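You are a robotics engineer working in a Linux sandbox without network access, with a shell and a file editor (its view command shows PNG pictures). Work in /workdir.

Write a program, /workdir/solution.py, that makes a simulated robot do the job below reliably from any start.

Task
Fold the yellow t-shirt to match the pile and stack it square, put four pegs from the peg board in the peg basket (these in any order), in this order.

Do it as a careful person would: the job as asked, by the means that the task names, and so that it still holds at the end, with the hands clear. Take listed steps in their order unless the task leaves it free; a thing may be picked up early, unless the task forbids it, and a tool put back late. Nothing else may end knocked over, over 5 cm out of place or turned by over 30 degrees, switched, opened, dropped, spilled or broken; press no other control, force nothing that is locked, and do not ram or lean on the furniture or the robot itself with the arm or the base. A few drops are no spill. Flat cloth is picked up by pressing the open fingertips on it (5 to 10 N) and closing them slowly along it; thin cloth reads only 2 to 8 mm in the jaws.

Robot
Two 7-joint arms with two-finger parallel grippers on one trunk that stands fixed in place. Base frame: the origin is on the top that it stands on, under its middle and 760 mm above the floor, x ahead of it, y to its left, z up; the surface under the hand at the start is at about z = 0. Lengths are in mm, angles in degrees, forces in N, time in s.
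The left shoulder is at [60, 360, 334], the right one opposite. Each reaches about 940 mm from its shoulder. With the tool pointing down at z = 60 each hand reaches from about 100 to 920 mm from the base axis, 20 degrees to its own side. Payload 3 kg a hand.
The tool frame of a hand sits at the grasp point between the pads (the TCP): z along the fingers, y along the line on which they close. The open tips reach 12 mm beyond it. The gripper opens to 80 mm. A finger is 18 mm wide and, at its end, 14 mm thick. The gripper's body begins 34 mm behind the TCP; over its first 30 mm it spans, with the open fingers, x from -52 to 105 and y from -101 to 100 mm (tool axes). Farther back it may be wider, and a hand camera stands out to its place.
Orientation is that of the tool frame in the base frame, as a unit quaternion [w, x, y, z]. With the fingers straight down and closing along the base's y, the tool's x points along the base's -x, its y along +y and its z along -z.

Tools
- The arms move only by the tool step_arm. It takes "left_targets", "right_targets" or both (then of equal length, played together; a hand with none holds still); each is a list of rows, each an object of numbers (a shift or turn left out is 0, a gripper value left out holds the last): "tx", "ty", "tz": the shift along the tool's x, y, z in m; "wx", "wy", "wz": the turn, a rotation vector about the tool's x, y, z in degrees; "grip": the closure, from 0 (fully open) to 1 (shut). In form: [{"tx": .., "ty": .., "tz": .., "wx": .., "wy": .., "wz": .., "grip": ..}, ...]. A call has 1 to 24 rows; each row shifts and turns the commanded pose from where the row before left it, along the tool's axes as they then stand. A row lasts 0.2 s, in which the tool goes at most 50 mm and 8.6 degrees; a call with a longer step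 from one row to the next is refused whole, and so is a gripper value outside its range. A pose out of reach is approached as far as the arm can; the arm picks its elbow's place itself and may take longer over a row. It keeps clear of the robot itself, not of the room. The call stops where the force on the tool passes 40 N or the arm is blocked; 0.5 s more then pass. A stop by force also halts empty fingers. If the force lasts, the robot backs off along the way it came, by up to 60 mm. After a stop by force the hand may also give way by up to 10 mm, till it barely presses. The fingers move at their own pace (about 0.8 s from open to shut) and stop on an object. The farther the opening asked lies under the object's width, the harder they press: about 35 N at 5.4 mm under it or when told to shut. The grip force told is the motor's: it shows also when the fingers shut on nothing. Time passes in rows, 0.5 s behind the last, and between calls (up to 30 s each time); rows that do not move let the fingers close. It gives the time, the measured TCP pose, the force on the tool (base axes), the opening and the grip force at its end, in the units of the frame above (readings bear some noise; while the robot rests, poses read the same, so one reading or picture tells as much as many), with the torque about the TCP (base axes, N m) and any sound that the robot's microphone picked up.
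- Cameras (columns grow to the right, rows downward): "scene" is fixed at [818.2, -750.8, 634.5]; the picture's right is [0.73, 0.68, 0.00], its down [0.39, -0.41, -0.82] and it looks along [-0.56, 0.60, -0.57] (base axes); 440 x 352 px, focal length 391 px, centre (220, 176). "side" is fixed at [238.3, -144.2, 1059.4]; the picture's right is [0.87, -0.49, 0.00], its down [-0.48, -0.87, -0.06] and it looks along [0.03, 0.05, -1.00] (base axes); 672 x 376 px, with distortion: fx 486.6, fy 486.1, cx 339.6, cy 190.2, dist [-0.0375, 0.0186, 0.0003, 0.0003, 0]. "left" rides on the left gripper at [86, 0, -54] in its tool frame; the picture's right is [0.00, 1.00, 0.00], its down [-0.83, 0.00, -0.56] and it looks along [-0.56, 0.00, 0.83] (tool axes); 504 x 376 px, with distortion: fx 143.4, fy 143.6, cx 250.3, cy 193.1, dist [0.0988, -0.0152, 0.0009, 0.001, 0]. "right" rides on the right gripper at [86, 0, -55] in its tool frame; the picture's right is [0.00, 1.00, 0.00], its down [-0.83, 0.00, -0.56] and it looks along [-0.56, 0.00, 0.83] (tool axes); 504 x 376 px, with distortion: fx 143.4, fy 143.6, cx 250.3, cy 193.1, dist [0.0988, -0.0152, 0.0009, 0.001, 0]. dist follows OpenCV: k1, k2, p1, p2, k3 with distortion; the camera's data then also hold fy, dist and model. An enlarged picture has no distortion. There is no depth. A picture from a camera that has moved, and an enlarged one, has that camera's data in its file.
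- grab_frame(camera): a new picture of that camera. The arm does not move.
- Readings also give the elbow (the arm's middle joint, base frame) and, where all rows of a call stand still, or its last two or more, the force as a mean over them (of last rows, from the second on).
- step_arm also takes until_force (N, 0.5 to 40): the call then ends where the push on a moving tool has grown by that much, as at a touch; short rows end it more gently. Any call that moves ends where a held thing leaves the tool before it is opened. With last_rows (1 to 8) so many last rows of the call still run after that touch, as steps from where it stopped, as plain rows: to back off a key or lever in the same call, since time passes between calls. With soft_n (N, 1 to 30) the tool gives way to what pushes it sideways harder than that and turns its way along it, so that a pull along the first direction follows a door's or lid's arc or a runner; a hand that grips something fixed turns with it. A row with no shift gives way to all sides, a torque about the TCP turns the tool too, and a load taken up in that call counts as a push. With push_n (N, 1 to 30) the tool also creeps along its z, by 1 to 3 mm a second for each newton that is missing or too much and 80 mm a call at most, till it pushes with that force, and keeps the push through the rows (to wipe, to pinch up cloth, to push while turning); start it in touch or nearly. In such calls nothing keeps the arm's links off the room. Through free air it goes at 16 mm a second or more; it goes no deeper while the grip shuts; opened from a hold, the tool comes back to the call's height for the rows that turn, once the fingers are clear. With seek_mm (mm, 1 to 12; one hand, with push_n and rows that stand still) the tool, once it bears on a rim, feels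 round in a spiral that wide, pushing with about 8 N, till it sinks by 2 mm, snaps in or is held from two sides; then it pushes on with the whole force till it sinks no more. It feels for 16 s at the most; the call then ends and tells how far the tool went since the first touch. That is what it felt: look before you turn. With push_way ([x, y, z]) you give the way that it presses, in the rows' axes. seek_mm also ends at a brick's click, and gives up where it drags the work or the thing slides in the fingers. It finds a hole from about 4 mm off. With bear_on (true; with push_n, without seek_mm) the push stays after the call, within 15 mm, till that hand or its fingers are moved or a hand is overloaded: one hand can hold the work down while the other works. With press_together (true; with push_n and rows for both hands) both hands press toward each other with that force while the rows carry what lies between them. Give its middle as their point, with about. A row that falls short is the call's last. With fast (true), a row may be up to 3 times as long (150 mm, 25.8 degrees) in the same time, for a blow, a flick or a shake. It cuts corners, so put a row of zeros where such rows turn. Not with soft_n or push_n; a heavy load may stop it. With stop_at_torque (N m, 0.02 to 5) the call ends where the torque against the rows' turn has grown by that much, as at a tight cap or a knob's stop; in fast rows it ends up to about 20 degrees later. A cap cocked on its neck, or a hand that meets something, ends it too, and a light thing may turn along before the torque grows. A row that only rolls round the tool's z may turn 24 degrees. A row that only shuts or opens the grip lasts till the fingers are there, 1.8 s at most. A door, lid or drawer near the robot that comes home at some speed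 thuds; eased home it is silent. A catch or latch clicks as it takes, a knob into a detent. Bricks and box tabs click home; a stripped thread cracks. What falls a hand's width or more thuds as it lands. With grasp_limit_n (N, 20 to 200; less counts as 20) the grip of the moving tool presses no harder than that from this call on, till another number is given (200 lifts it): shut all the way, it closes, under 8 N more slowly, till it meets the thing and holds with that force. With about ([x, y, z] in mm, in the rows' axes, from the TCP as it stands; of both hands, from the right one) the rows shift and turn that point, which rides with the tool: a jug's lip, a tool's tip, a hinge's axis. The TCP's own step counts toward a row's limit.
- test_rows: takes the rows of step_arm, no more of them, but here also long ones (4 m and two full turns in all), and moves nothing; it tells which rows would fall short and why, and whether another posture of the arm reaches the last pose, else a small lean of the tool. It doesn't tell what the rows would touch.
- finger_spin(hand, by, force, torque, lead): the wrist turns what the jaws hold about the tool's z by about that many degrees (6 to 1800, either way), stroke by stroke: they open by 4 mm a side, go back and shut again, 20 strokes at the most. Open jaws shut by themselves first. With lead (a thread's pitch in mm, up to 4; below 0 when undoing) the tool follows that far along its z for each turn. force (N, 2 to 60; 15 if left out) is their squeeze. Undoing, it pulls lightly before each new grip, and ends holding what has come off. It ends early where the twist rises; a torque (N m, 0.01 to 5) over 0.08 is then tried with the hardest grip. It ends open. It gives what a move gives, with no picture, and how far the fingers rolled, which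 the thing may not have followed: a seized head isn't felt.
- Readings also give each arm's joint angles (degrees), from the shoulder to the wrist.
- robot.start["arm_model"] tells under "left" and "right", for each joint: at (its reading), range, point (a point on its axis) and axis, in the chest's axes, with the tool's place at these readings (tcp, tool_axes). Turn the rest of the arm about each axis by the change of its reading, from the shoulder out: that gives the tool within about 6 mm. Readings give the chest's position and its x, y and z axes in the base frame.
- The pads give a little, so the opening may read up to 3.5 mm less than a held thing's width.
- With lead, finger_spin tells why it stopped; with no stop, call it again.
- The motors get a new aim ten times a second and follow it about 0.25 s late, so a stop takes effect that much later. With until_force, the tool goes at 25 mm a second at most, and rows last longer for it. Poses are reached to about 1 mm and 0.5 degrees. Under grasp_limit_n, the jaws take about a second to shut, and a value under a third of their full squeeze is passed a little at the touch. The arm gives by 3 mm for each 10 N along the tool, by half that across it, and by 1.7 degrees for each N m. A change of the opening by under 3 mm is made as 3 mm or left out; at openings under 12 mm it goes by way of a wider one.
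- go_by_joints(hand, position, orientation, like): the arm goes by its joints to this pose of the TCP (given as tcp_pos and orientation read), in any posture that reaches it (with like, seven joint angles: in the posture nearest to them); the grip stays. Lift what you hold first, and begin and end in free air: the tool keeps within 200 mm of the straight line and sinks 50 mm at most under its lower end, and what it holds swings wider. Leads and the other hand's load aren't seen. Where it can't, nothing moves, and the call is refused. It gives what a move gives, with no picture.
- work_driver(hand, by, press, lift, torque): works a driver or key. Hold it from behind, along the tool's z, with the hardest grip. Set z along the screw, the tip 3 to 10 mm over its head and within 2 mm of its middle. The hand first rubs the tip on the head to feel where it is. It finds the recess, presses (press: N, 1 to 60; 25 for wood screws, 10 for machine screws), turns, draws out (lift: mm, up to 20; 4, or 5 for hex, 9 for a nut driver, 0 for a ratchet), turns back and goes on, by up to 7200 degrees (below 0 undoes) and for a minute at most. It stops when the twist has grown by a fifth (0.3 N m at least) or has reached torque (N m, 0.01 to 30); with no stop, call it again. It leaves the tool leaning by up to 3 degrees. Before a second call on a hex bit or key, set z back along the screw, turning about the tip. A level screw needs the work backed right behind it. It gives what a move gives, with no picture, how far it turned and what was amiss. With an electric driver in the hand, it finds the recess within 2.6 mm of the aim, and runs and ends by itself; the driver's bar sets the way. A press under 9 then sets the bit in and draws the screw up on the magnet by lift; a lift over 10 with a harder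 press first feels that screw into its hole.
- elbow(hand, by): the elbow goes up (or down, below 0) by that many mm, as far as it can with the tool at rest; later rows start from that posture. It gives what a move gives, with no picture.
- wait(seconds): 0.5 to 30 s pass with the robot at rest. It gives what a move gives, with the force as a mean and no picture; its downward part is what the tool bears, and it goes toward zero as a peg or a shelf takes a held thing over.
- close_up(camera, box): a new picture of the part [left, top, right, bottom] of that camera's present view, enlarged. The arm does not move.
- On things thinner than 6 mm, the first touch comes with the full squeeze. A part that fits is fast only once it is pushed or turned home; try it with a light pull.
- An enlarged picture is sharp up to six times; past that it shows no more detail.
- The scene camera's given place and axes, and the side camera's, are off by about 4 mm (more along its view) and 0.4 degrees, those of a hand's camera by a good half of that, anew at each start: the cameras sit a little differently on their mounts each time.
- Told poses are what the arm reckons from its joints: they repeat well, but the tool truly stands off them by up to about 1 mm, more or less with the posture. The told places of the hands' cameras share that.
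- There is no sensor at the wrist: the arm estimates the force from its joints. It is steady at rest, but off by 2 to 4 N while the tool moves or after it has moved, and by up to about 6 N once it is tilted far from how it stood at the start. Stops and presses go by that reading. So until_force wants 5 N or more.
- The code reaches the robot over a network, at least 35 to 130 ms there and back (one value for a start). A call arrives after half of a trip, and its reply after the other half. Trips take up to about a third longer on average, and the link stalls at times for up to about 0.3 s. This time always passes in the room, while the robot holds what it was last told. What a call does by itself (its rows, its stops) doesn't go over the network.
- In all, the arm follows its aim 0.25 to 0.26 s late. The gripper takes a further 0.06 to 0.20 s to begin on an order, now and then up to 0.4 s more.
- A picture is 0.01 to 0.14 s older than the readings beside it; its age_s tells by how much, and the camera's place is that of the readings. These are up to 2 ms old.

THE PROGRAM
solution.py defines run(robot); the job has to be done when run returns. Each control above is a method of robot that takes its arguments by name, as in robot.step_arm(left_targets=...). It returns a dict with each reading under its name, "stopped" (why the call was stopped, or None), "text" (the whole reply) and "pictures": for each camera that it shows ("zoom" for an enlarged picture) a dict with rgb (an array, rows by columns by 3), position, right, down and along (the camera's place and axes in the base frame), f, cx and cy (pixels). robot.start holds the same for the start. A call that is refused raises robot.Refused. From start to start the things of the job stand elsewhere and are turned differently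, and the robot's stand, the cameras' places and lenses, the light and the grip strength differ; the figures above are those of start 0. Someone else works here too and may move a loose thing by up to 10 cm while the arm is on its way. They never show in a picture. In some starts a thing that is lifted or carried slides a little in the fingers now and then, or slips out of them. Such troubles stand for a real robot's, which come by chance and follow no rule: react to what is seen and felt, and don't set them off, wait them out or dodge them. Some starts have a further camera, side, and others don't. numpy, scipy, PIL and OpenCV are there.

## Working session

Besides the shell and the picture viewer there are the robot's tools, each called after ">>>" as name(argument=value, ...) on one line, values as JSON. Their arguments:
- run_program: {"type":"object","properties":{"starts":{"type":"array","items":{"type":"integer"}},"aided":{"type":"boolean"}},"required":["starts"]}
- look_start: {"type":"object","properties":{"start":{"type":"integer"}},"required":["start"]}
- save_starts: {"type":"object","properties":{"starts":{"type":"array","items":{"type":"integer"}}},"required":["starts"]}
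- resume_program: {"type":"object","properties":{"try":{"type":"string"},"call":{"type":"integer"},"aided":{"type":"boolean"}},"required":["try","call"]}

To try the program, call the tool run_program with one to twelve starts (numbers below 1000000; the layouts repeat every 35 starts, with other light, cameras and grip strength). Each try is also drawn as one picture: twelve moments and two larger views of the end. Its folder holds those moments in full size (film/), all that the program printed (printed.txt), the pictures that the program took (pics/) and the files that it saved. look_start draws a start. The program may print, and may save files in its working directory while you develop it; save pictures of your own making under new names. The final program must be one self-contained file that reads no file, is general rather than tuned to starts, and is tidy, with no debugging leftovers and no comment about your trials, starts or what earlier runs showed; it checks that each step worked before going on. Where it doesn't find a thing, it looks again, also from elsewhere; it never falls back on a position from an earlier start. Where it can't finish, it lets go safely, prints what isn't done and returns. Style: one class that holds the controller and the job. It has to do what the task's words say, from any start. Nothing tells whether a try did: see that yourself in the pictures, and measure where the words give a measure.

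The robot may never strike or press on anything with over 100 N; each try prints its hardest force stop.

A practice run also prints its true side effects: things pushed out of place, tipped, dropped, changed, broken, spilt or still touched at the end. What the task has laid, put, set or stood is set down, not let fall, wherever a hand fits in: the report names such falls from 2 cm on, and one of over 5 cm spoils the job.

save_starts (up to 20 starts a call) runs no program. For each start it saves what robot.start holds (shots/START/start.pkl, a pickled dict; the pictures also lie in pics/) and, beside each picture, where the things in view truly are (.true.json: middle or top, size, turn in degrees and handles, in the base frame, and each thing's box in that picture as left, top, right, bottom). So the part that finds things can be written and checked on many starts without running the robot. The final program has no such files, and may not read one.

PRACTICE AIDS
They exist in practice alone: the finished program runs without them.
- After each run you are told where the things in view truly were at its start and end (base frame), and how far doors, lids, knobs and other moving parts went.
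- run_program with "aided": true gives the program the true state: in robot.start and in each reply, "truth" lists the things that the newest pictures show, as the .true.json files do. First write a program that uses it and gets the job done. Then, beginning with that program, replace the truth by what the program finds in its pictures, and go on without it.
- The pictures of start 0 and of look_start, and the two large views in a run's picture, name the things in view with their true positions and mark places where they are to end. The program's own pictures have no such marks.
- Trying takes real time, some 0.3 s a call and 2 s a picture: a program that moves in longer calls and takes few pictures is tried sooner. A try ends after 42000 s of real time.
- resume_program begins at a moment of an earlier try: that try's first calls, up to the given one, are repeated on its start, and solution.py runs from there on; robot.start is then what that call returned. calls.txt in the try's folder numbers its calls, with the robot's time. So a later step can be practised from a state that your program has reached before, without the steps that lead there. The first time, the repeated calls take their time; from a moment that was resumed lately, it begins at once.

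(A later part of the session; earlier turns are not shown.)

```bash
cd /workdir; cat src/c_cloth.py
```

```text
    # Handling cloth

    def crowding(self, pos, yaw, lean):
        """How deep the gripper's body would dip into a thing as high as the basket, beside the shirt."""
        body = pos + BODY @ attitude(yaw, lean).T
        return np.max((RIM + 6 - body[:, 2]) * (sample(self.room, body[:, :2]) < 15), initial=0)

    def pinch(self, spots, gap, z=22, twist=75):
        """Pinches up the cloth at {hand: (spot, yaw)}."""
        leans, low = {}, max(z - 20, 16)
        for hand, (spot, yaw) in spots.items():
            tilts = [reachable(hand, at(spot, z), tilt * heading(yaw), heading(yaw)) for tilt in (0, -8, 8, -14, 14)]
            leans[hand] = min(tilts, key=lambda lean: self.crowding(at(spot, low), yaw, lean) + 0.2 * norm(lean))
        if len(spots) == 2 and norm(spots['left'][0] - spots['right'][0]) < 155:
            shared = sum(reachable(hand, at(spot, z + 26), way=heading(yaw)) for hand, (spot, yaw) in spots.items())
            leans = dict.fromkeys(spots, shared)
        tight = any(sample(self.room, spot) < 50 or self.crowding(at(spot, low), yaw, leans[hand]) > 0
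                    for hand, (spot, yaw) in spots.items())

        def down_to(height, speed):
            return dict({h: dict(pos=at(spots[h][0], height), lean=leans[h]) for h in spots}, speed=speed)

        def over(aside):
            return {hand: dict(pos=self.above(hand, spot + (0, aside.get(hand, 0))), yaw=yaw, lean=leans[hand], gap=gap)
                    for hand, (spot, yaw) in spots.items()}

        legs = [over({})]
        if len(spots) == 2:
            left, right = (spots[hand][0][1] for hand in HANDS)
            lacking, share = 260 - (left - right), np.clip(0.5 - (left + right) / 400, 0, 1)
            if lacking > 0:
                legs = [over(dict(left=share * lacking, right=(share - 1) * lacking)), dict(over({}), speed=220)]
        self.travel(*legs, twist=twist)
        if tight:
            self.go(down_to(max(z + 26, 72), 250))
            self.feel(down_to(z, 25))
            if max(self.tcp(hand)[2] for hand in spots) > z + 22:
                raise RuntimeError('something is in the way of a hand')
        else:
            self.go(down_to(z + 26, 250), down_to(z, 80))
        empty = list(spots)
        for wider in 0, 8, 14:
            if wider:
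                self.note('MISSED', empty)
                self.set_jaws(empty, gap + wider)
                self.go(self.shifted(empty, (0, 0, 5), 50))
            with contextlib.suppress(RuntimeError):
                self.play({hand: [(*self.pose[hand], g) for g in 4 * [gap + wider] + [0]] for hand in empty}, push_n=7)
                weak = [hand for hand in empty if self.holds(hand) and self.reading[hand + '_grip_force'] < 7.5]
                if weak:
                    self.note('WEAK', weak)
                    self.go(*({hand: dict(gap=g) for hand in weak} for g in (1.6, 0)))
            empty = [hand for hand in spots if not self.holds(hand)]
            if not empty:
                return
        raise RuntimeError('the cloth is not caught')

    def check_hold(self, hands=HANDS):
        if not all(map(self.holds, hands)):
            raise RuntimeError('the cloth has slipped')

    def line(self, middle, direction, length, z, lean=(0, 0), **more):
        """A leg that puts the hands at the ends of a level line, the left hand at the end that it points to."""
        return dict({hand: dict(pos=at(middle + SIDE[hand] * length / 2 * heading(direction), z), lean=lean,
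                                yaw=direction - 90 - SIDE[hand] * (90 - self.toe)) for hand in HANDS}, **more)

    def span(self):
        """Middle, direction and length of the line between the hands."""
        left, right = self.tcp('left')[:2], self.tcp('right')[:2]
        return (left + right) / 2, wrap(angle(left - right), 90), norm(left - right)

    def hoist(self, left, right, gap, goal, turn_to):
        """Pinches the shirt at two spots and lifts it until it hangs free, with the hands' middle over goal."""
        direction = wrap(angle(left - right), 90)
        self.toe = 52 if norm(left - right) > 250 and max(left[0], right[0]) < 235 else 0
        self.shunned += [left, right]
        self.pinch(dict(left=(left, direction - 180 + self.toe), right=(right, direction - self.toe)), gap)
        middle, direction, length = self.span()
        middle[0] = np.clip(240, middle[0], middle[0] + 60)
        lift = self.line(middle, direction, length, 75, speed=300)
        middle, direction = middle + (0, 0.25 * (self.mid - middle[1])), 0.7 * direction + 27
        self.go(lift, *(self.line(middle + (goal - middle) * t * t, direction + (turn_to - direction) * t, length,
                                  110 + 375 * t, speed=400) for t in np.linspace(0, 1, 4)))
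        self.check_hold()
        self.shunned = []

    def stretch(self, most):
        """Draws the hands apart until the cloth between them is taut; gives a length that just keeps it so."""
        middle, direction, length = self.span()
        if length > most - 8:
            return min(length, most + 8)
        taut = self.go(self.line(middle, direction, most, self.tcp('left')[2], speed=25), until_force=5)
        self.check_hold()
        return self.span()[2] - (30 if taut else 0)

    def put_down(self, gap, step):
        self.ends, self.last = [self.tcp(hand)[:2] for hand in HANDS], [step] + self.last[:1]
        self.set_jaws(HANDS, gap)

    def trail(self, hand):
        """Lays what one hand holds along the middle of the lane."""
        up = dict(pos=self.above(hand, self.tcp(hand), max(self.tcp(hand)[2], 470)))
        self.go({hand: up, 'speed': 300}, {OTHER[hand]: self.parked(OTHER[hand])},
                {hand: dict(pos=at((260, self.mid), 440), yaw=-SIDE[hand] * 90), 'speed': 300},
                {hand: dict(pos=at((self.edge - 90, self.mid), 60)), 'speed': 250})
        self.set_jaws([hand], 36)

    def recover(self):
        """After a failed step, puts down whatever cloth the hands still hold."""
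        self.ends, self.last = None, []
        held = [hand for hand in HANDS if self.holds(hand) and self.tcp(hand)[2] > 110]
        with contextlib.suppress(RuntimeError):
            if len(held) == 1:
                self.trail(*held)
            elif held:
                middle, length = np.array([380, self.mid]), min(self.span()[2], 300)
                self.go(self.line(middle - (80, 0), 90, length, max(self.tcp('left')[2], 300), speed=300),
                        self.line(middle + (80, 0), 90, length, 70, speed=250))
        self.set_jaws(HANDS, 36)

    # Opening the shirt out

    def usable(self, spots):
        """Which spots the hands can get at and have not just failed at."""
        spots = np.asarray(spots)
        fine = (sample(self.room, spots) > 42) & (spots[..., 0] > 140) & (spots[..., 0] < self.edge - 8)
        return np.all([fine, *(norm(spots - spot, axis=-1) > 35 for spot in self.shunned)], 0)

    def handhold(self, cloth, tip, depth):
        """A usable spot that far inside a tip of the cloth, or a little farther, or None."""
        spots = np.array([inward(cloth, tip, depth + more) for more in range(0, 50, 7)])
        fine = self.usable(spots) & (sample(cloth, spots) > 0.5)
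        return spots[fine.argmax()] if fine.any() else None

    def extremities(self, cloth):
        """Two spots to spread the shirt by: what hung lowest and what was taken last, else the two farthest out."""
        tips = [(self.handhold(cloth, tip, 16), 150 * bluntness) for tip, bluntness in corners(cloth)]
        tips = [tip for tip in tips if tip[0] is not None]
        if self.ends and len(tips) > 1:
            across = heading(angle(self.ends[0] - self.ends[1]) + 90)
            lowest = max(tips, key=lambda tip: abs((tip[0] - self.ends[0]) @ across) - tip[1])[0]
            for end in self.ends[self.newer], self.ends[1 - self.newer]:
                taken = min(tips, key=lambda tip: norm(tip[0] - end) + tip[1])[0]
                if suits_both_hands(taken - lowest):
                    return lowest, taken
        ring = np.array([inward(cloth, point, 17) for point in outline(cloth)[::3]])
        ring = ring[self.usable(ring)]
        reach = norm(ring - GRID[cloth].mean(0), axis=1)
        pairs = np.where(suits_both_hands(ring[:, None] - ring), 100 * reach[:, None] + reach, 0)
        return ring[list(np.unravel_index(pairs.argmax(), pairs.shape))] if pairs.any() else None

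    def sleeves(self, cloth, hem):
        """A spot on each sleeve, or on its shoulder where it is tucked in; first the one that stands out more."""
        ring = outline(cloth)
        v, u = axes(hem['way']) @ (ring - np.mean(hem['corners'], 0)).T
        reaches = [np.where(v > 0.55 * v.max(), side * u + 0.3 * v, -np.inf) for side in (1, -1)]
        spots = [self.handhold(cloth, ring[reach.argmax()], 16) for reach in sorted(reaches, key=max, reverse=True)]
        return spots if all(spot is not None for spot in spots) and suits_both_hands(spots[0] - spots[1]) else None

    def spread(self, first, second, step):
        """Holds the shirt up taut by two spots and lays it down away from the robot."""
        lengthwise = abs(first[1] - second[1]) < 0.3 * norm(first - second)
        swap = (first[0] > second[0]) == (first[1] + second[1] > 0) if lengthwise else first[1] < second[1]
        self.hoist(*((second, first) if swap else (first, second)), 36, (240, self.mid / 2), 90)
        length = min(self.stretch(480), 462)
        near, high = np.interp(length, (300, 490), (150, 200)), np.interp(length, (300, 490), (430, 340))
        far, low = self.edge - 45, np.interp(length, (300, 360), (35, 70))
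        self.go(self.line((near, self.mid / 2), 90, length, high + 40, speed=250),
                self.line((near + 15, self.mid / 2), 90, length, high, speed=250),
                self.line((far - 50, self.mid), 90, length, low + 60, speed=280),
                self.line((far, self.mid), 90, min(length, max(np.ptp(self.lane) - 80, 300)), low, speed=200))
        self.put_down(36, step)
        self.newer = int(swap)

    def toss(self, cloth):
        """Takes the shirt by one spot and trails it along the lane, so that it falls in a new way."""
        depth = np.minimum(CELL * ndi.distance_transform_edt(cloth), 25) + np.minimum(self.room, 120) / 4
        spot = GRID[cloth][(depth[cloth] + 50 * self.usable(GRID[cloth])).argmax()]
        hand = 'left' if spot[1] > -120 else 'right'
        self.shunned.append(spot)
        self.clear()
        self.pinch({hand: (spot, -SIDE[hand] * 90)}, 40, z=26)
        self.trail(hand)
        self.ends, self.last, self.shunned = None, [], []

    def turn(self, left, right):
        """Lays the hem down along the lane, so that the hands can take it the other way round."""
        direction = 0 if self.mid < 0 else 180
        middle, onward = np.array([390, self.mid]), heading(direction + 90)
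        self.hoist(left, right, 30, middle - 60 * onward, direction)
        length = self.span()[2]
        self.go(*(self.line(middle + way * onward, direction, length, z, speed=speed)
                  for way, z, speed in ((-110, 330, 300), (40, 105, 250), (100, 28, 200))))
        self.put_down(30, 'turn')

    def lay_by_hem(self, left, right):
        """Draws the shirt in over the table's edge by its hem, to lie where its sleeves have most room."""
        def fit(place):
            shape = (near, place[0]) + np.r_[SHIRT, SHIRT * (1, -1)] @ axes(place[1])
            return np.minimum(sample(self.room, shape), 50).sum() - 0.3 * abs(place[0]) - abs(place[1])

        near = max(self.edge - 412, 192)
        y, way = max(itertools.product(range(-45, 46, 5), range(-10, 11, 2)), key=fit)
        self.note('lay at', near, y, way)

        def line(ahead, z, speed):
            return self.line((near, y) + ahead * heading(way), way + 90, length, z, speed=speed)

        self.hoist(left, right, 30, (near, y) + 360 * heading(way), way + 90)
        length = self.stretch(292)
        legs = line(485, 470, 250), line(470, 390, 200), line(55, 80, 250), line(0, 26, 150)
        try:
            self.go(*legs)
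        except RuntimeError:
            self.blame()
            self.check_hold()
            self.go(*legs[2:])
        self.put_down(30, 'lay')

    def find_hem(self, cloth):
        """The likeliest hem: its corners, the way into the shirt, and whether it hung opposite the hands. Or None."""
        found, held = [], self.last[:1] in (['turn'], ['lay'])
        for unlike, p, q, way in straight_ends(cloth):
            if unlike > 0.42:
                continue
            middle = (p + q) / 2
            long = not held and ((GRID[cloth] - middle) @ heading(way)).max() > 335
            shape = pattern(cloth, middle, way) if long else None
            parallel = self.ends and abs(wrap(angle(p - q) - angle(self.ends[0] - self.ends[1]), 0, 180)) < 25
            from_hands = abs((middle - np.mean(self.ends, 0)) @ heading(way)) if parallel else np.nan
            self.note('pair', p, q, 'unlike %.2f' % unlike, from_hands, shape)
            hem = dict(corners=(p, q), way=way, hung=not held and from_hands > 130)
            if shape and shape['length'] > 345 and shape['width'] < 335 and shape['misfit'] < 7:
                found.append((unlike + shape['misfit'] / 25 - 0.35, hem))
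            elif from_hands < 60 if held else hem['hung'] and not (shape and shape['width'] > 345):
                found.append((unlike, hem))
        if held and not found:
            ring = outline(cloth)
            p, q = (ring[norm(ring - end, axis=1).argmin()] for end in self.ends)
            found.append((0, dict(corners=(p, q), way=way_in(cloth, p, q), hung=False)))
        return min(found, key=lambda hem: hem[0])[1] if found else None

    def whole(self, cloth, hem):
        """Whether the shirt has its full width behind a hem, so that the corners are those of its side seams."""
        p, q = hem['corners']
        rows = window(cloth, (p + q) / 2, hem['way'], np.arange(20, 150, 4), np.arange(-200, 200, CELL))
        widths = CELL * rows.sum(1)
        self.note('whole', norm(p - q), np.median(widths), widths.min())
        return min(norm(p - q) - 272, np.median(widths) - 305, widths.min() - 284) > -2 * self.ease

    def smooth(self, hem):
        """Whether the trunk of a shirt that was laid by its hem has no more than a ridge or two."""
        trunk = np.mean(hem['corners'], 0) + (patch((0, 0), 115, CELL) * (1.28, 1) + (182, 0)) @ axes(hem['way'])
        plain = sample(grow(self.red | self.leaf, 14), trunk) < 0.5
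        self.note('smooth', 1000 * np.percentile(sample(self.shading, trunk)[plain], [50, 90, 99]))
        return np.percentile(sample(self.shading, trunk)[plain], 90) < 0.036 + 0.003 * self.ease

    def face_up(self, cloth, way):
        """Whether the front is up at the hem: the print shows, and not upside down on a part folded back."""
        if np.ptp(GRID[cloth] @ heading(way)) > 370:
< truncated lines 261-275 >
..., marks=[left, right], ends=self.ends)
            if turned or abs(wrap(angle(left - right) - 90)) < 108:
                return self.lay_by_hem(left, right)
            return self.turn(right, left)
        spots = self.sleeves(cloth, hem) if hem and self.last[:1] != ['sleeves'] else None
        if spots is not None:
            self.keep('sleeves', marks=spots, ends=self.ends)
            return self.spread(*spots, 'sleeves')
        spots = self.extremities(cloth)
        self.keep('spread', marks=() if spots is None else spots, ends=self.ends)
        return self.toss(cloth) if spots is None or len(self.shunned) > 5 else self.spread(*spots, 'spread')

    def ready(self, shape):
        """Whether a pattern is that of the whole shirt, face down, with its collar away from the robot."""
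        self.note('pattern', shape)
        return (area(self.red) < 500 and abs(wrap(shape['way'])) < 22 and 405 - self.ease < shape['length'] < 445
                and shape['misfit'] < 5.5 + 0.1 * self.ease and abs(shape['skew']) < 22 + self.ease)

    def open_out(self):
        """Works the shirt until it lies ready to fold, asking less of it as time goes by. Gives outline and pattern."""
        for looks in range(VARY('looks', 20)):
            cloth, self.ease = self.look(), max(looks - 7, 0)
            hem = self.find_hem(cloth)
            self.note('look', self.last, 'red', area(self.red), 'leaf', area(self.leaf), 'hem', hem)
            if hem and self.last[:1] == ['lay']:
                true = self.whole(cloth, hem) and self.smooth(hem)
                shape = pattern(cloth, np.mean(hem['corners'], 0), hem['way']) if true else None
                if true and self.ready(shape):
                    return cloth, shape
                true = true and self.last != ['lay', 'lay']
            else:
                true = hem and (self.last[:1] == ['turn'] or hem['hung'] and self.whole(cloth, hem))
            try:
                self.shake(cloth, hem, true)
            except RuntimeError:
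                self.blame()
                self.recover()
        raise RuntimeError('the shirt does not come open')

    # Folding and stacking

    def turn_over(self, goals, leans):
        """Carries what the hands hold through an arc to {hand: goal}."""
        starts = {hand: self.tcp(hand)[:2] for hand in goals}

        def place(hand, t):
            run = goals[hand][:2] - starts[hand]
            height = 18 + (goals[hand][2] - 18) * t / np.pi + 0.41 * norm(run) * np.sin(t)
            return at(starts[hand] + run * (1 - np.cos(t)) / 2, height)

        arc = [dict({hand: dict(pos=place(hand, t), lean=lean) for hand in goals}, speed=160)
               for t, lean in zip(np.radians([30, 60, 90, 125, 155, 180]), leans)]
        self.go(*arc[:3])
        self.check_hold(goals)
        self.go(*arc[3:])

    def draw_off(self, shifts):
        """Lets go of the cloth and draws the hands off it by {hand: shift}."""
        self.set_jaws(shifts, 16)
        self.go({hand: dict(pos=self.tcp(hand) + by, lean=self.lean[hand]) for hand, by in shifts.items()}
                | dict(speed=100))

    def draw_in(self, hand, hem, way):
        """Pulls a held sleeve on across the back until that hand's camera shows the fold far enough in."""
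        out = SIDE[hand] * heading(way + 90)
        for _ in range(3):
            image, seen = flatten(self.photo(hand, box(hem + 305 * heading(way) + 110 * out, 110, 90)), 12)
            yellow = parts(grow(tones(image, seen)[2], 2, -4, 2), 2000)
            if not yellow:
                return
            edges = side_edge(yellow[0], hem, way, SIDE[hand], np.arange(220, 390, CELL))
            excess = max(np.percentile(edges, 70), edges.max() - 12) - VARY('fold', FOLD)
            pull = min(2 * excess, (self.tcp(hand)[:2] - hem) @ out + 45)
            self.note('held edge', hand, (self.tcp(hand)[:2] - hem) @ out, edges[::10], 'excess', excess)
            self.keep('held', image=image, mask=yellow[0], frame=(hem, way))
            if pull < 10:
                return
            self.go(self.shifted([hand], at(-pull / 2 * out, 8), 120), self.shifted([hand], at(-pull * out, 0), 120))

    def fold_side(self, hand, cloth, hem, way):
        """Folds in the side toward that hand, which takes the sleeve while the other takes the hem's corner."""
        along, out = heading(way), SIDE[hand] * heading(way + 90)
        for attempt in range(4):
            ring = outline(cloth)
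            u, v = (ring - hem) @ out, (ring - hem) @ along
            beyond = u > FOLD + 26
            if not beyond.any():
                return cloth
            beyond &= sample(self.room, ring) > 12 + 16 * attempt
            spots, low, high = {}, beyond & (v < 200), beyond & (v >= 200)
            if high.any():
                spots[hand] = inward(cloth, ring[high][(u + 0.3 * v)[high].argmax()], 16), way - SIDE[hand] * 90
            if low.any():
                corner = ring[low][(u - 0.5 * v)[low].argmax()] + 16 * along - 7 * out
                corner += np.clip(2 * (202 + 8 * attempt - norm(corner - SHOULDER[hand])), 0, 40) * along
                if all(norm(corner - spot) > 250 for spot, _ in spots.values()):
                    yaws = way + SIDE[hand] * np.array([180, 168, 156, 144])
                    roomy = (yaw for yaw in yaws if off_stand(hand, at(corner, 0), yaw, (0, 0)) > 112)
                    spots[OTHER[hand]] = corner, next(roomy, yaws[-1])
            if not spots:
                break
            self.keep('flip', marks=[spot for spot, _ in spots.values()])
            goals = {}
            for taker, (spot, _) in spots.items():
                flap = (spot - hem) @ out - FOLD
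                if taker == hand:
                    run, height = max(2 * flap - min(VARY('slack', 66), 0.7 * flap), 50), 40
                else:
                    taper = np.interp((spot - hem) @ along, (60, 160), (50, 0))
                    run, height = np.clip(118, 2 * flap - 8, 2 * flap + taper), 30
                goals[taker] = at(spot - run * out, height)
            try:
                if len(spots) == 1:
                    self.clear()
                self.pinch(spots, 30)
                self.turn_over(goals, np.outer([5, 10, 16, 20, 20, 20], out))
                if hand in spots:
                    self.draw_in(hand, hem, way)
                self.draw_off({taker: at(-18 * out, 16) if taker == hand else at(-32 * out, 5) for taker in spots})
            except RuntimeError:
                self.blame()
                self.set_jaws(HANDS, 30)
            cloth = self.look(12)
            self.note('free edge', hand, side_edge(cloth, hem, way, SIDE[hand], np.arange(220, 390, 20)), 'low', side_edge(cloth, hem, way, SIDE[hand], np.arange(20, 220, 40)))
        if ((outline(cloth) - hem) @ out).max() > FOLD + 30:
            raise RuntimeError('a side does not stay folded in')
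        return cloth

    def take_near_end(self, cloth, way, length, side, inset, gap, z):
        """Pinches folded cloth of about that length by the corners of its near end. Gives far end, axis, sides' lengths."""
        middle, way, size = rectangle(cloth, way, 12)
        v, u = axes(way) @ (GRID[cloth] - middle).T
        sticking_out = max(abs(u).max() - size[1] / 2, abs(v).max() - size[0] / 2 - 8)
        self.note('shape', middle, way, size, 'out', sticking_out)
        self.keep('strip' if length > 300 else 'packet')
        if abs(size - (length, PILE_SIZE[1])).max() > VARY('size', 26) or sticking_out > VARY('out', 20):
            raise RuntimeError('the folded shirt is out of shape')
        low, high = np.percentile(u[v < 50 - size[0] / 2], [3, 97])
        sides = (low + high) / 2 + min(side, (high - low) / 2 - 11) * np.array([1, -1])
        ends = [v[abs(u - side) < 5].min(initial=20 - size[0] / 2) for side in sides]
        spots = {hand: (middle + (end + inset, side) @ axes(way), way - SIDE[hand] * 90)
                 for hand, end, side in zip(HANDS, ends, sides)}
        far = v[abs(u) < 70].max() - 3
        self.note('spots', spots, 'sides', sides, 'ends', ends, 'far', far, 'length', far - np.mean(ends))
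        self.pinch(spots, gap, z, twist=45)
        return middle + far * heading(way), way, far - np.array(ends)

    def fold_hem_up(self, cloth, way):
        """Folds the hem up onto the back, leaving the shirt a little longer than those on the pile."""
        top, way, _ = self.take_near_end(cloth, way, 416, 66, VARY('hd', 18), VARY('hg', 42), 26)
        ahead, aside = axes(way) @ (top - self.span()[0])
        run = (2 * (ahead - PACKET - VARY('half', 18)), aside) @ axes(way)
        goals = {hand: at(self.tcp(hand)[:2] + run, VARY('hz', 50)) for hand in HANDS}
        self.turn_over(goals, np.outer([18, 30, 30, 26, 18, 12], -heading(way)))
        self.draw_off(dict.fromkeys(HANDS, at(18 * unit(run), 16)))

    def lift_packet(self, cloth, way):
        """Takes the folded shirt by its fold and lifts it until it hangs free. Gives how far below each hand."""
        _, way, lengths = self.take_near_end(cloth, way, PACKET, VARY('pu', 72), VARY('pd', 16), VARY('pg', 44), 36)
        (middle, direction, width), self.toe = self.span(), 0
        self.go(self.line(middle + 15 * heading(way), direction, width, 110, speed=150),
                self.line(middle + 80 * heading(way), direction, width, PILE_TOP + lengths.mean() + 35, speed=200))
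        self.check_hold()
        self.zoom('hang', [*self.span()[0], 170], 190)
        return lengths + 21

    def collar_aside(self, pile, way):
        """How far the collar end of the half-laid shirt lies to the left of the pile's axis; 0 if that is unclear."""
        lengths, sides = np.arange(-190, 0, CELL), []
        for hand in HANDS:
            corner = pile + (-100, SIDE[hand] * 75) @ axes(way)
            image, seen = flatten(self.photo(hand, np.add(box(corner, 140, 140), (0, 0, PILE_TOP))), PILE_TOP + 8)
            yellow = grow(tones(image, seen)[2], 2, -6, 4)
            self.keep('half' + hand[0], image=image, mask=yellow)
            edges = side_edge(yellow, pile, way, SIDE[hand], lengths)
            tip = min((edges > 8).argmax(), 60)
            sides.append(np.median(edges[tip + 14:tip + 27]))
        self.note('collar end', sides)
        return (sides[0] - sides[1]) / 2 if 130 < sum(sides) < 225 else 0

    def lay_on_pile(self, pile, way, hangs):
        """Sets the hanging shirt's collar on the pile's near edge, true to it, and lays the rest out away from it."""
        along, width, near, low = heading(way), self.span()[2], VARY('tip', 12) - hangs.mean() / 2, VARY('low', 42)

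        def line(laid, lean=0.0, ahead=0.0, **more):
            heights = low + (hangs + 12 - low) * (1 - laid)
            return dict({hand: dict(pos=at(pile + (near + ahead + run, SIDE[hand] * width / 2) @ axes(way), PILE_TOP + z),
                                    yaw=way - SIDE[hand] * 90, lean=-lean * along)
                         for hand, run, z in zip(HANDS, hangs - heights, heights)}, **more)

        def cramped(lean):
            return any(strain(hand, pose['pos'], pose['lean']) or off_stand('left', **pose) < 100
                       for hand, pose in line(0, lean).items())

        lean = next((lean for lean in range(0, 45, 5) if not cramped(lean)), 45)
        low += 1.2 * max(max(norm(reachable(hand, pose['pos'])) for hand, pose in line(1).items()) - 20, 0)
        self.note('lean', lean, 'low', low, 'hangs', hangs, 'near', near)
        self.go(line(0, lean / 2, 100, speed=220))
        for first in True, False:
            self.go(line(0, lean, speed=120), line(0, lean, rows=2), line(0.58, lean / 3, speed=130))
            self.check_hold()
            aside = self.collar_aside(pile, way) if first else 0
            if abs(aside) < 10:
                break
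            self.go(line(0, lean, speed=150))
            hangs = hangs + np.clip(0.42 * aside, -14, 14) * np.array([-1, 1])
        self.go(line(0.94, speed=130), line(1, speed=80))
        self.set_jaws(HANDS, VARY('loose', 22))
        self.go(self.shifted(HANDS, at(VARY('draw', 6) * along, 45), 120), line(0.1, ahead=130, speed=300))

    def stack_faults(self, pile, way):
        """By how many mm the stacked shirt misses being neat: 0 where it is. Each side is seen from right above."""
        views = []
        for side in 1, -1:
            pic = self.overhead(pile + side * 100 * heading(way + 90) + (20, -59), 480, 250, 250)
            image, seen = flatten(pic, PILE_TOP + 16)
            views.append(tones(image, seen)[1:])
            self.keep('stack' if side > 0 else 'stackr', pic, image, views[-1][1])
        blue, yellow, red = np.where((GRID - pile) @ heading(way + 90) > 0, *views)
        cloth = find_cloth(yellow, red)
        self.portrait(pile, way)
        if cloth is None or area(cloth & red) < 800:
            return np.inf
        if area(grow(blue, -4) & ~grow(cloth, 26) & (norm(GRID - pile, axis=2) < 170)) > 600:
            return np.inf
        cloth = grow(cloth, -2)
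        middle, direction, size = rectangle(cloth, way, 15)
        shape = middle + np.array(box((0, 0), *size / 2))[:, :2] @ axes(direction)
        edges = abs(abs((shape - pile) @ axes(way).T) - PILE_SIZE / 2).max()
        sticking_out = (abs((outline(cloth) - middle) @ axes(direction).T) - size / 2).max(0)
        off_middle = abs((GRID[cloth & red].mean(0) - middle) @ heading(direction + 90))
        self.note('stack', (middle - pile) @ axes(way).T, direction - way, size, 'edges', edges, 'out', sticking_out, 'red', area(cloth & red), off_middle)
        return max(edges - 22, *(abs(size - PILE_SIZE) - 22), *(sticking_out - (17, 13)), off_middle - 20, 0)

    def take_back(self, pile, way):
        """Takes the stacked shirt off the pile by its top layer and lays it in the lane again."""
        spot = pile + 50 * heading(way)
        self.clear(left=dict(pos=at(spot, 200), yaw=way - 90, gap=36))
        self.pinch(dict(left=(spot, way - 90)), 36, PILE_TOP + 40)
        self.trail('left')

    def fold_shirt(self):
        """Folds and stacks the shirt, and begins anew if it comes out untidy. Tells whether it is neat."""
        self.survey()
        for left_over in range(VARY('attempts', 4))[::-1]:
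            with contextlib.suppress(RuntimeError):
                cloth, shape = self.open_out()
                for hand in 'left', 'right', 'left':
                    cloth = self.fold_side(hand, cloth, shape['hem'], shape['way'])
                self.fold_hem_up(cloth, shape['way'])
                pile = self.find_pile()
                self.lay_on_pile(*pile, self.lift_packet(self.look(22), shape['way']))
                faults = self.stack_faults(*pile)
                if not faults or not left_over or VARY('once', False):
                    return not faults
                self.take_back(*pile)
            self.recover()
        return False
```

```bash
cd /workdir; sed -n 255,280p src/c_cloth.py; cat src/d_pegs.py; cat dev/v19.py; cat build.py; ls dev runs; cat ov.sh
```

```text
        self.note('smooth', 1000 * np.percentile(sample(self.shading, trunk)[plain], [50, 90, 99]))
        return np.percentile(sample(self.shading, trunk)[plain], 90) < 0.036 + 0.003 * self.ease

    def face_up(self, cloth, way):
        """Whether the front is up at the hem: the print shows, and not upside down on a part folded back."""
        if np.ptp(GRID[cloth] @ heading(way)) > 370:
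            return area(self.red) > 800
        back = area(self.leaf) > 12 and (GRID[self.leaf].mean(0) - GRID[self.red].mean(0)) @ heading(way) < 0
        return area(self.red) > 1400 and not back

    def shake(self, cloth, hem, true):
        """Takes one step toward a flat shirt: by the hem if that is true, else by the sleeves or by what sticks out."""
        left, right = (self.handhold(cloth, corner, 14) for corner in hem['corners']) if true else (None, None)
        if left is not None and right is not None:
            turned, way = self.last[0] == 'turn', hem['way']
            if turned:
                swap = norm(left - self.ends[0]) < norm(right - self.ends[0])
            else:
                swap = (heading(angle(left - right) - 90) @ heading(way) < 0) != self.face_up(cloth, way)
            left, right = (right, left) if swap else (left, right)
            self.keep('hem', marks=[left, right], ends=self.ends)
            if turned or abs(wrap(angle(left - right) - 90)) < 108:
                return self.lay_by_hem(left, right)
            return self.turn(right, left)
        spots = self.sleeves(cloth, hem) if hem and self.last[:1] != ['sleeves'] else None
        if spots is not None:
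    # The pegs

    def view_pegs(self, over):
        """A picture taken by the right hand with its camera over a place."""
        self.clear(right=dict(pos=at(over + (-40, 70), 330), yaw=90, lean=(0, -20), gap=34))
        return self.photo('right', box(over - (130, 0), 270, 250))

    def free_table(self, grid):
        """The cells of a plan where a peg could lie outside the basket."""
        outside = (abs((grid - self.basket[0]) @ axes(self.basket[1]).T) > BASKET_HALF + 13).any(2)
        return outside & (grid[..., 0] < self.edge - 20)

    def locate_basket(self, near):
        """Finds the basket from right above it; gives that picture."""
        for shift in (0, 0), (0, 0), (0, 0), (-60, 100), (0, -100), (-120, 0):
            pic = self.view_pegs(near + shift)
            found = find_basket(pic, near + shift, 150, np.arange(0, 180, 4), self.edge)
            self.note('basket', found, self.thing('peg basket'))
            if found and norm(found[0] - near - shift) < 35:
                self.basket = found
                return pic
            near = found[0] if found else near
        raise RuntimeError('the basket is not found')

    def loose_pegs(self, pic, thorough):
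        """The pegs outside the basket, looked for in that picture and, if thorough, from other places."""
        for over in None, (400, -330), (430, -130), (430, -500):
            middle = self.basket[0] - (130, 0) if over is None else np.array(over) - (100, 0)
            pic = pic if over is None else self.view_pegs(np.array(over))
            grid = patch(middle, 250, CELL)
            pegs = find_pegs(pic, grid, self.free_table(grid), np.arange(0, 180, 5))
            self.note('pegs', pegs)
            self.keep('pegs', pic)
            pegs = [peg for peg in pegs if len(self.failures(peg[1])) < 6]
            if pegs or not thorough:
                return pegs
        return []

    def failures(self, middle):
        """The hands that have failed at a peg there."""
        return [hand for hand, spot in self.missed if norm(spot - middle) < 20]

    def easiest(self, pegs):
        """The peg to take next, and the others."""
        def trouble(i):
            score, middle, direction = pegs[i]
            crowded = finger_room(middle, direction, 34, pegs[:i] + pegs[i + 1:]) < 2
            return 2 * (score < 0.5) + len(self.failures(middle)) + crowded, -norm(middle - SHOULDER['right'])

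        first = min(range(len(pegs)), key=trouble)
        return pegs[first][1:], pegs[:first] + pegs[first + 1:]

    def plan_grasp(self, middle, direction, others, hands):
        """The best way to take a peg: hand, spot, yaw, lean, opening, and whether it suits the basket as so held."""
        plans = []
        for hand, flip, skew, offset in itertools.product(hands, (0, 180), (0, -25, 25, -45, 45), (0, -14, 14, -26, 26)):
            yaw = wrap(direction + flip + skew, -SIDE[hand] * 90)
            pos = at(middle + offset * heading(direction), 25)
            gap = 34 + 0.6 * abs(skew)
            risk = 50 * self.failures(middle).count(hand) + 70 * (finger_room(pos[:2], yaw, gap, others) < 2)
            for pitch, roll in itertools.product(range(-35, 36, 5), (0, -9, 9)):
                lean = (pitch, roll) @ axes(yaw)
                body = pos + BODY @ attitude(yaw, lean).T
                over_basket = (abs((body[:, :2] - self.basket[0]) @ axes(self.basket[1]).T) < BASKET_HALF + 12).all(1)
                faults = (strain(hand, pos, lean), (32 + 22 * over_basket - body[:, 2]).max(),
                          95 - off_stand('right', pos, yaw, lean),
                          abs(wrap(yaw - angle(middle - SHOULDER[hand]))) - 150, abs(yaw + SIDE[hand] * 90) - 150)
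                direct = hand == 'right' and pitch == 0 and abs(offset) < 20 and not skew
                cost = (10 * np.maximum(faults, 0).sum() + 30 * (not direct) + risk + abs(roll)
                        + (abs(pitch) + abs(offset) + 2 * abs(skew)) / 3 + abs(yaw + SIDE[hand] * 90) / 30)
                plans.append((cost, hand, pos[:2], yaw, lean, gap, direct))
        self.note('plan', *min(plans, key=lambda plan: plan[0]))
        return min(plans, key=lambda plan: plan[0])[1:]

    def take_peg(self, middle, direction, others):
        """Looks at a peg from close by, grips it and lifts it; gives the plan for that, and where its middle was."""
        hand, spot, yaw, lean, gap, _ = self.plan_grasp(middle, direction, others, HANDS)
        trial = hand, middle
        try:
            aside = dict(right=dict(pos=np.array([560, -470, 480]), yaw=80)) if hand == 'left' else {}
            if aside:
                self.clear(**aside)
            self.clear(**aside, **{hand: dict(pos=self.above(hand, spot, 135), yaw=yaw, lean=lean, gap=gap)})
            pic, grid = self.photo(hand, box(middle, 110, 110)), patch(middle, 110, 1.0)
            pegs = find_pegs(pic, grid, self.free_table(grid), direction + np.arange(-21, 22, 3))
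            self.note('close', pegs, self.nearest_peg(middle))
            self.keep('close', pic)
            pegs = [peg[1:] for peg in pegs if (abs((peg[1] - middle) @ axes(direction).T) < (45, 20)).all()]
            if not pegs:
                trial = None, middle
                raise RuntimeError('the peg is not where it was seen')
            hand, spot, yaw, lean, gap, _ = plan = self.plan_grasp(*pegs[0], others, [hand])
            self.travel({hand: dict(pos=self.above(hand, spot, 135), yaw=yaw, lean=lean, gap=gap)})
            self.go(*({hand: dict(pos=at(spot, z), lean=lean), 'speed': speed} for z, speed in ((70, 200), (44, 70))))
            self.feel({hand: dict(pos=at(spot, 14), lean=lean), 'speed': 12})
            if self.tcp(hand)[2] > 42:
                raise RuntimeError('a finger has landed on something')
            self.set_jaws([hand], 0)
            if not 9 < self.opening(hand) < 21:
                raise RuntimeError('the peg is not in the jaws')
        except RuntimeError:
            self.missed.append(trial)
            raise
        self.go(self.shifted([hand], (0, 0, 50), 150))
        return plan, pegs[0][0]

    def set_down(self, hand, spot, yaw, lean, start):
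        """Lowers the held peg until it touches, shifts it along its length if it lands high, and lets go of it."""
        for shift in 0, 14, -14, 0:
            place = spot + shift * heading(yaw)
            self.go({hand: dict(pos=at(place, 90), yaw=yaw, lean=lean), 'speed': 250},
                    {hand: dict(pos=at(place, start), lean=lean), 'speed': 100})
            if self.opening(hand) < 5:
                raise RuntimeError('the peg has slipped')
            self.feel({hand: dict(pos=at(place, 12), lean=lean), 'speed': 16})
            self.note('set down', self.tcp(hand))
            if self.tcp(hand)[2] < 47:
                break
        self.set_jaws([hand], 26)
        self.go(self.shifted([hand], (0, 0, 60), 150))

    def put_in_basket(self, count, offset):
        """Lays a peg, held with its middle that far ahead, in the basket: two side by side, then two across them."""
        def slot():
            way = self.basket[1] + 90 * (count % 4 > 1)
            spot = self.basket[0] + (20 if count % 2 else -20) * heading(way + 90)
            return spot - offset * heading(wrap(way, 60, 180)), wrap(way, 60, 180)

        self.go(dict(right=dict(pos=self.above('right', self.tcp('right'), 95)), speed=250),
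                dict(right=dict(pos=at(self.basket[0], 120), yaw=slot()[1]), speed=300))
        pic = self.photo('right', box(self.basket[0], 200, 200))
        found = find_basket(pic, self.basket[0], 20, self.basket[1] + np.arange(-8, 9, 2), self.edge)
        self.note('recheck', found, self.thing('peg basket'))
        self.keep('recheck', pic)
        if found and norm(found[0] - self.basket[0]) < 14:
            self.basket = found
        else:
            self.go(dict(right=dict(pos=at(self.basket[0] + (-40, 70), 330), yaw=90, lean=(0, -20)), speed=300))
            found = find_basket(self.photo('right', box(self.basket[0], 250, 250)), self.basket[0], 130,
                                np.arange(0, 180, 4), self.edge)
            if not found:
                raise RuntimeError('the basket is not where it was seen')
            self.basket = found
        self.set_down('right', *slot(), (0, 0), 72)

    def open_spot(self):
        """A bare place on the table that both hands reach with ease."""
        cost = norm(GRID - (400, -40), axis=2) + 20 * np.maximum(75 - self.room, 0)
        cost[(X < 340) | (X > self.edge - 70) | (abs(Y) > 150)] = np.inf
        return GRID.reshape(-1, 2)[cost.argmin()]

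    def drop_peg(self):
        """After a failed step, sets down a peg that is still held."""
        for hand in HANDS:
            for place in self.open_spot(), self.tcp(hand)[:2]:
                if self.holds(hand) and self.tcp(hand)[2] > 60:
                    with contextlib.suppress(RuntimeError):
                        self.go(self.shifted([hand], (0, 0, max(95 - self.tcp(hand)[2], 1)), 150))
                        self.set_down(hand, place, self.yaw[hand], self.lean[hand], 72)
            if self.shut[hand]:
                self.set_jaws([hand], 26)

    def basket_pegs(self):
        """Puts the pegs in the basket, first moving into the open those that lie too near the arm. Gives the count."""
        image, seen = flatten(self.overhead((360, -100), 560, 300, 480), 5)
        warm, blue, *_ = tones(image, seen)
        self.map_things(grow(warm | blue, 2, -4, 2))
        right_side = GRID[self.things & (Y < -190) & (X > 400)]
        near = right_side.mean(0) if len(right_side) else np.array([450.0, -330.0])
        count, moved = 0, []
        for _ in range(24):
            try:
                pegs, moved = moved or self.loose_pegs(self.locate_basket(near), count < 4), []
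                near = self.basket[0]
                if not pegs or count >= 4 and pegs[0][0] < 0.5:
                    break
                peg, others = self.easiest(pegs)
                (hand, spot, yaw, lean, _, direct), middle = self.take_peg(*peg, others)
                if direct:
                    self.put_in_basket(count, (middle - spot) @ heading(yaw))
                    count += 1
                else:
                    place = self.open_spot()
                    self.set_down(hand, place, yaw, lean, 40)
                    self.missed = [miss for miss in self.missed if norm(miss[1] - place) > 50]
                    moved = [(1, place + middle - spot, peg[1])]
            except RuntimeError:
                self.blame()
                self.drop_peg()
        return count

    def run(self):
        """Does the two steps in their order and leaves the hands clear; prints what is not done."""
        try:
            if not self.fold_shirt():
                print('Not done: the shirt does not lie neatly on the pile.')
        except RuntimeError as trouble:
            print(f'Not done: the shirt is not stacked ({trouble}).')
        try:
            count = self.basket_pegs() if self.edge else 0
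            if count < 4:
                print(f'Not done: only {count} of the four pegs were set down in the basket.')
        except RuntimeError as trouble:
            print(f'Not done: the pegs are not all in the basket ({trouble}).')
        try:
            self.clear()
        except RuntimeError as trouble:
            print(f'Not done: the hands are not parked ({trouble}).')


def run(robot):
    Job(robot).run()
def variant(st):
    return dict(attempts=2,looks=14,size=36,out=30)
def main(j):
    try:
        j.note('RESULT', j.fold_shirt())
    except RuntimeError: j.blame()
    if time.time()-j.t0<4500: print('pegs',j.basket_pegs())
    j.clear()
"""build.py final | dev [variants.py]"""
import sys, re
src = open('/workdir/src/a_geo.py').read() + '\n\n' + ''.join(open(f'/workdir/src/{n}.py').read() for n in ('b_move', 'c_cloth', 'd_pegs'))
if sys.argv[1] == 'final':
    src = re.sub(r"^ *self\.(note|keep|saw|show|blame|zoom|spy|peek|portrait)\(.*\n", '', src, flags=re.M)
    src = re.sub(r" or VARY\('once', False\)", '', src)
    src = re.sub(r"VARY\('\w+', ([^()]+)\)", r'\1', src)
    out = sys.argv[2] if len(sys.argv) > 2 else '/workdir/solution.py'
else:
    src = src.replace('contextlib.suppress(RuntimeError)', 'self.blaming()')
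    src = src.replace('class Job:', open('/workdir/dev/hooks.py').read() + open('/workdir/dev/key.py').read() + '\nclass Job(Debug):')
    src = src[:src.index('def run(robot):')] + open(sys.argv[2]).read() + '''
def run(robot):
    st = KEY.get((round(robot.start['left_tcp_pos'][0]*10), round(robot.start['right_tcp_pos'][0]*10)))
    CHOICE.update(variant(st)); j = Job(robot); j.note('variant', st, CHOICE)
    try: main(j)
    except Exception:
        j.note(traceback.format_exc()); print('crash')
'''
    out = '/workdir/solution.py'
compile(src, 'solution.py', 'exec'); open(out, 'w').write(src); print(len(src.split('\n')), 'lines')
dev:
core.py
core_old.py
dbg.py
e1.py
e2.py
e3.py
e4.py
e5.py
e6.py
e7.py
e8.py
fake.py
hooks.py
key.py
kin.py
lib0.py
tv.py
v13.py
v14.py
v15.py
v16.py
v17.py
v18.py
v19.py
v_pegs.py
view.py

runs:
002_start1
004_start0
005_start0
005_start1
005_start4
005_start6
006_start0
006_start1
006_start10
006_start15
006_start19
006_start2
006_start20
006_start23
006_start28
006_start30
006_start4
006_start9
007_start0
007_start1
007_start10
007_start2
007_start21
007_start24
007_start26
007_start31
007_start4
007_start9
008_start0
008_start1
008_start10
008_start2
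008_start21
008_start24
008_start26
008_start3
008_start31
008_start4
008_start6
008_start9
009_start0
009_start1
009_start15
009_start16
009_start18
009_start19
009_start2
009_start24
009_start25
009_start27
009_start3
009_start8
010_start0
010_start15
010_start16
010_start2
010_start21
010_start23
010_start24
010_start26
010_start30
010_start31
010_start4
010_start9
011_start0
011_start1
011_start15
011_start16
011_start18
011_start19
011_start2
011_start24
011_start25
011_start27
011_start3
011_start8
012_start0
012_start11
012_start12
012_start2
012_start20
012_start24
012_start25
012_start27
012_start33
012_start34
012_start4
012_start9
013_start0
013_start1
013_start15
013_start16
013_start19
013_start2
013_start24
013_start26
013_start27
013_start33
013_start8
013_start9
014_start1
014_start15
014_start18
014_start2
014_start24
014_start25
014_start26
014_start28
014_start3
014_start30
014_start34
014_start9
015_start1
015_start15
015_start18
015_start2
015_start24
015_start25
015_start28
015_start3
015_start30
015_start32
015_start34
015_start9
016_start1
016_start15
016_start18
016_start24
016_start25
016_start26
016_start28
016_start3
016_start30
016_start32
016_start34
016_start9
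017_start1
017_start12
017_start18
017_start19
017_start21
017_start26
017_start28
017_start3
017_start34
017_start5
017_start7
017_start9
018_start0
018_start1
018_start10
018_start11
018_start2
018_start21
018_start4
018_start5
018_start6
018_start7
018_start8
018_start9
019_start13
019_start14
019_start16
019_start17
019_start2
019_start20
019_start21
019_start4
019_start5
019_start6
019_start7
019_start9
r=$1; shift
for s in "$@"; do echo "== $s: $(grep -o '^\[ *[0-9]*' runs/${r}_start$s/log.txt | tail -1)"; grep -o 'keep [0-9]*_[a-z]*' runs/${r}_start$s/log.txt | sed 's/keep //' | grep -v -E 'pegs|close|recheck|stackr|half|oblique|final|hang|survey|held|pile' | tr '\n' ' '; echo; grep -E 'TROUBLE|RESULT|collar end|    stack |    shape ' runs/${r}_start$s/log.txt | sed -E 's/stopped in row [0-9]+ //; s/\(the readings are.*one//; s/; the commanded.*one//; s/open_out>shake>//; s/^ *shape \[[^]]*\]/  shape/' | cut -c1-150; done
```

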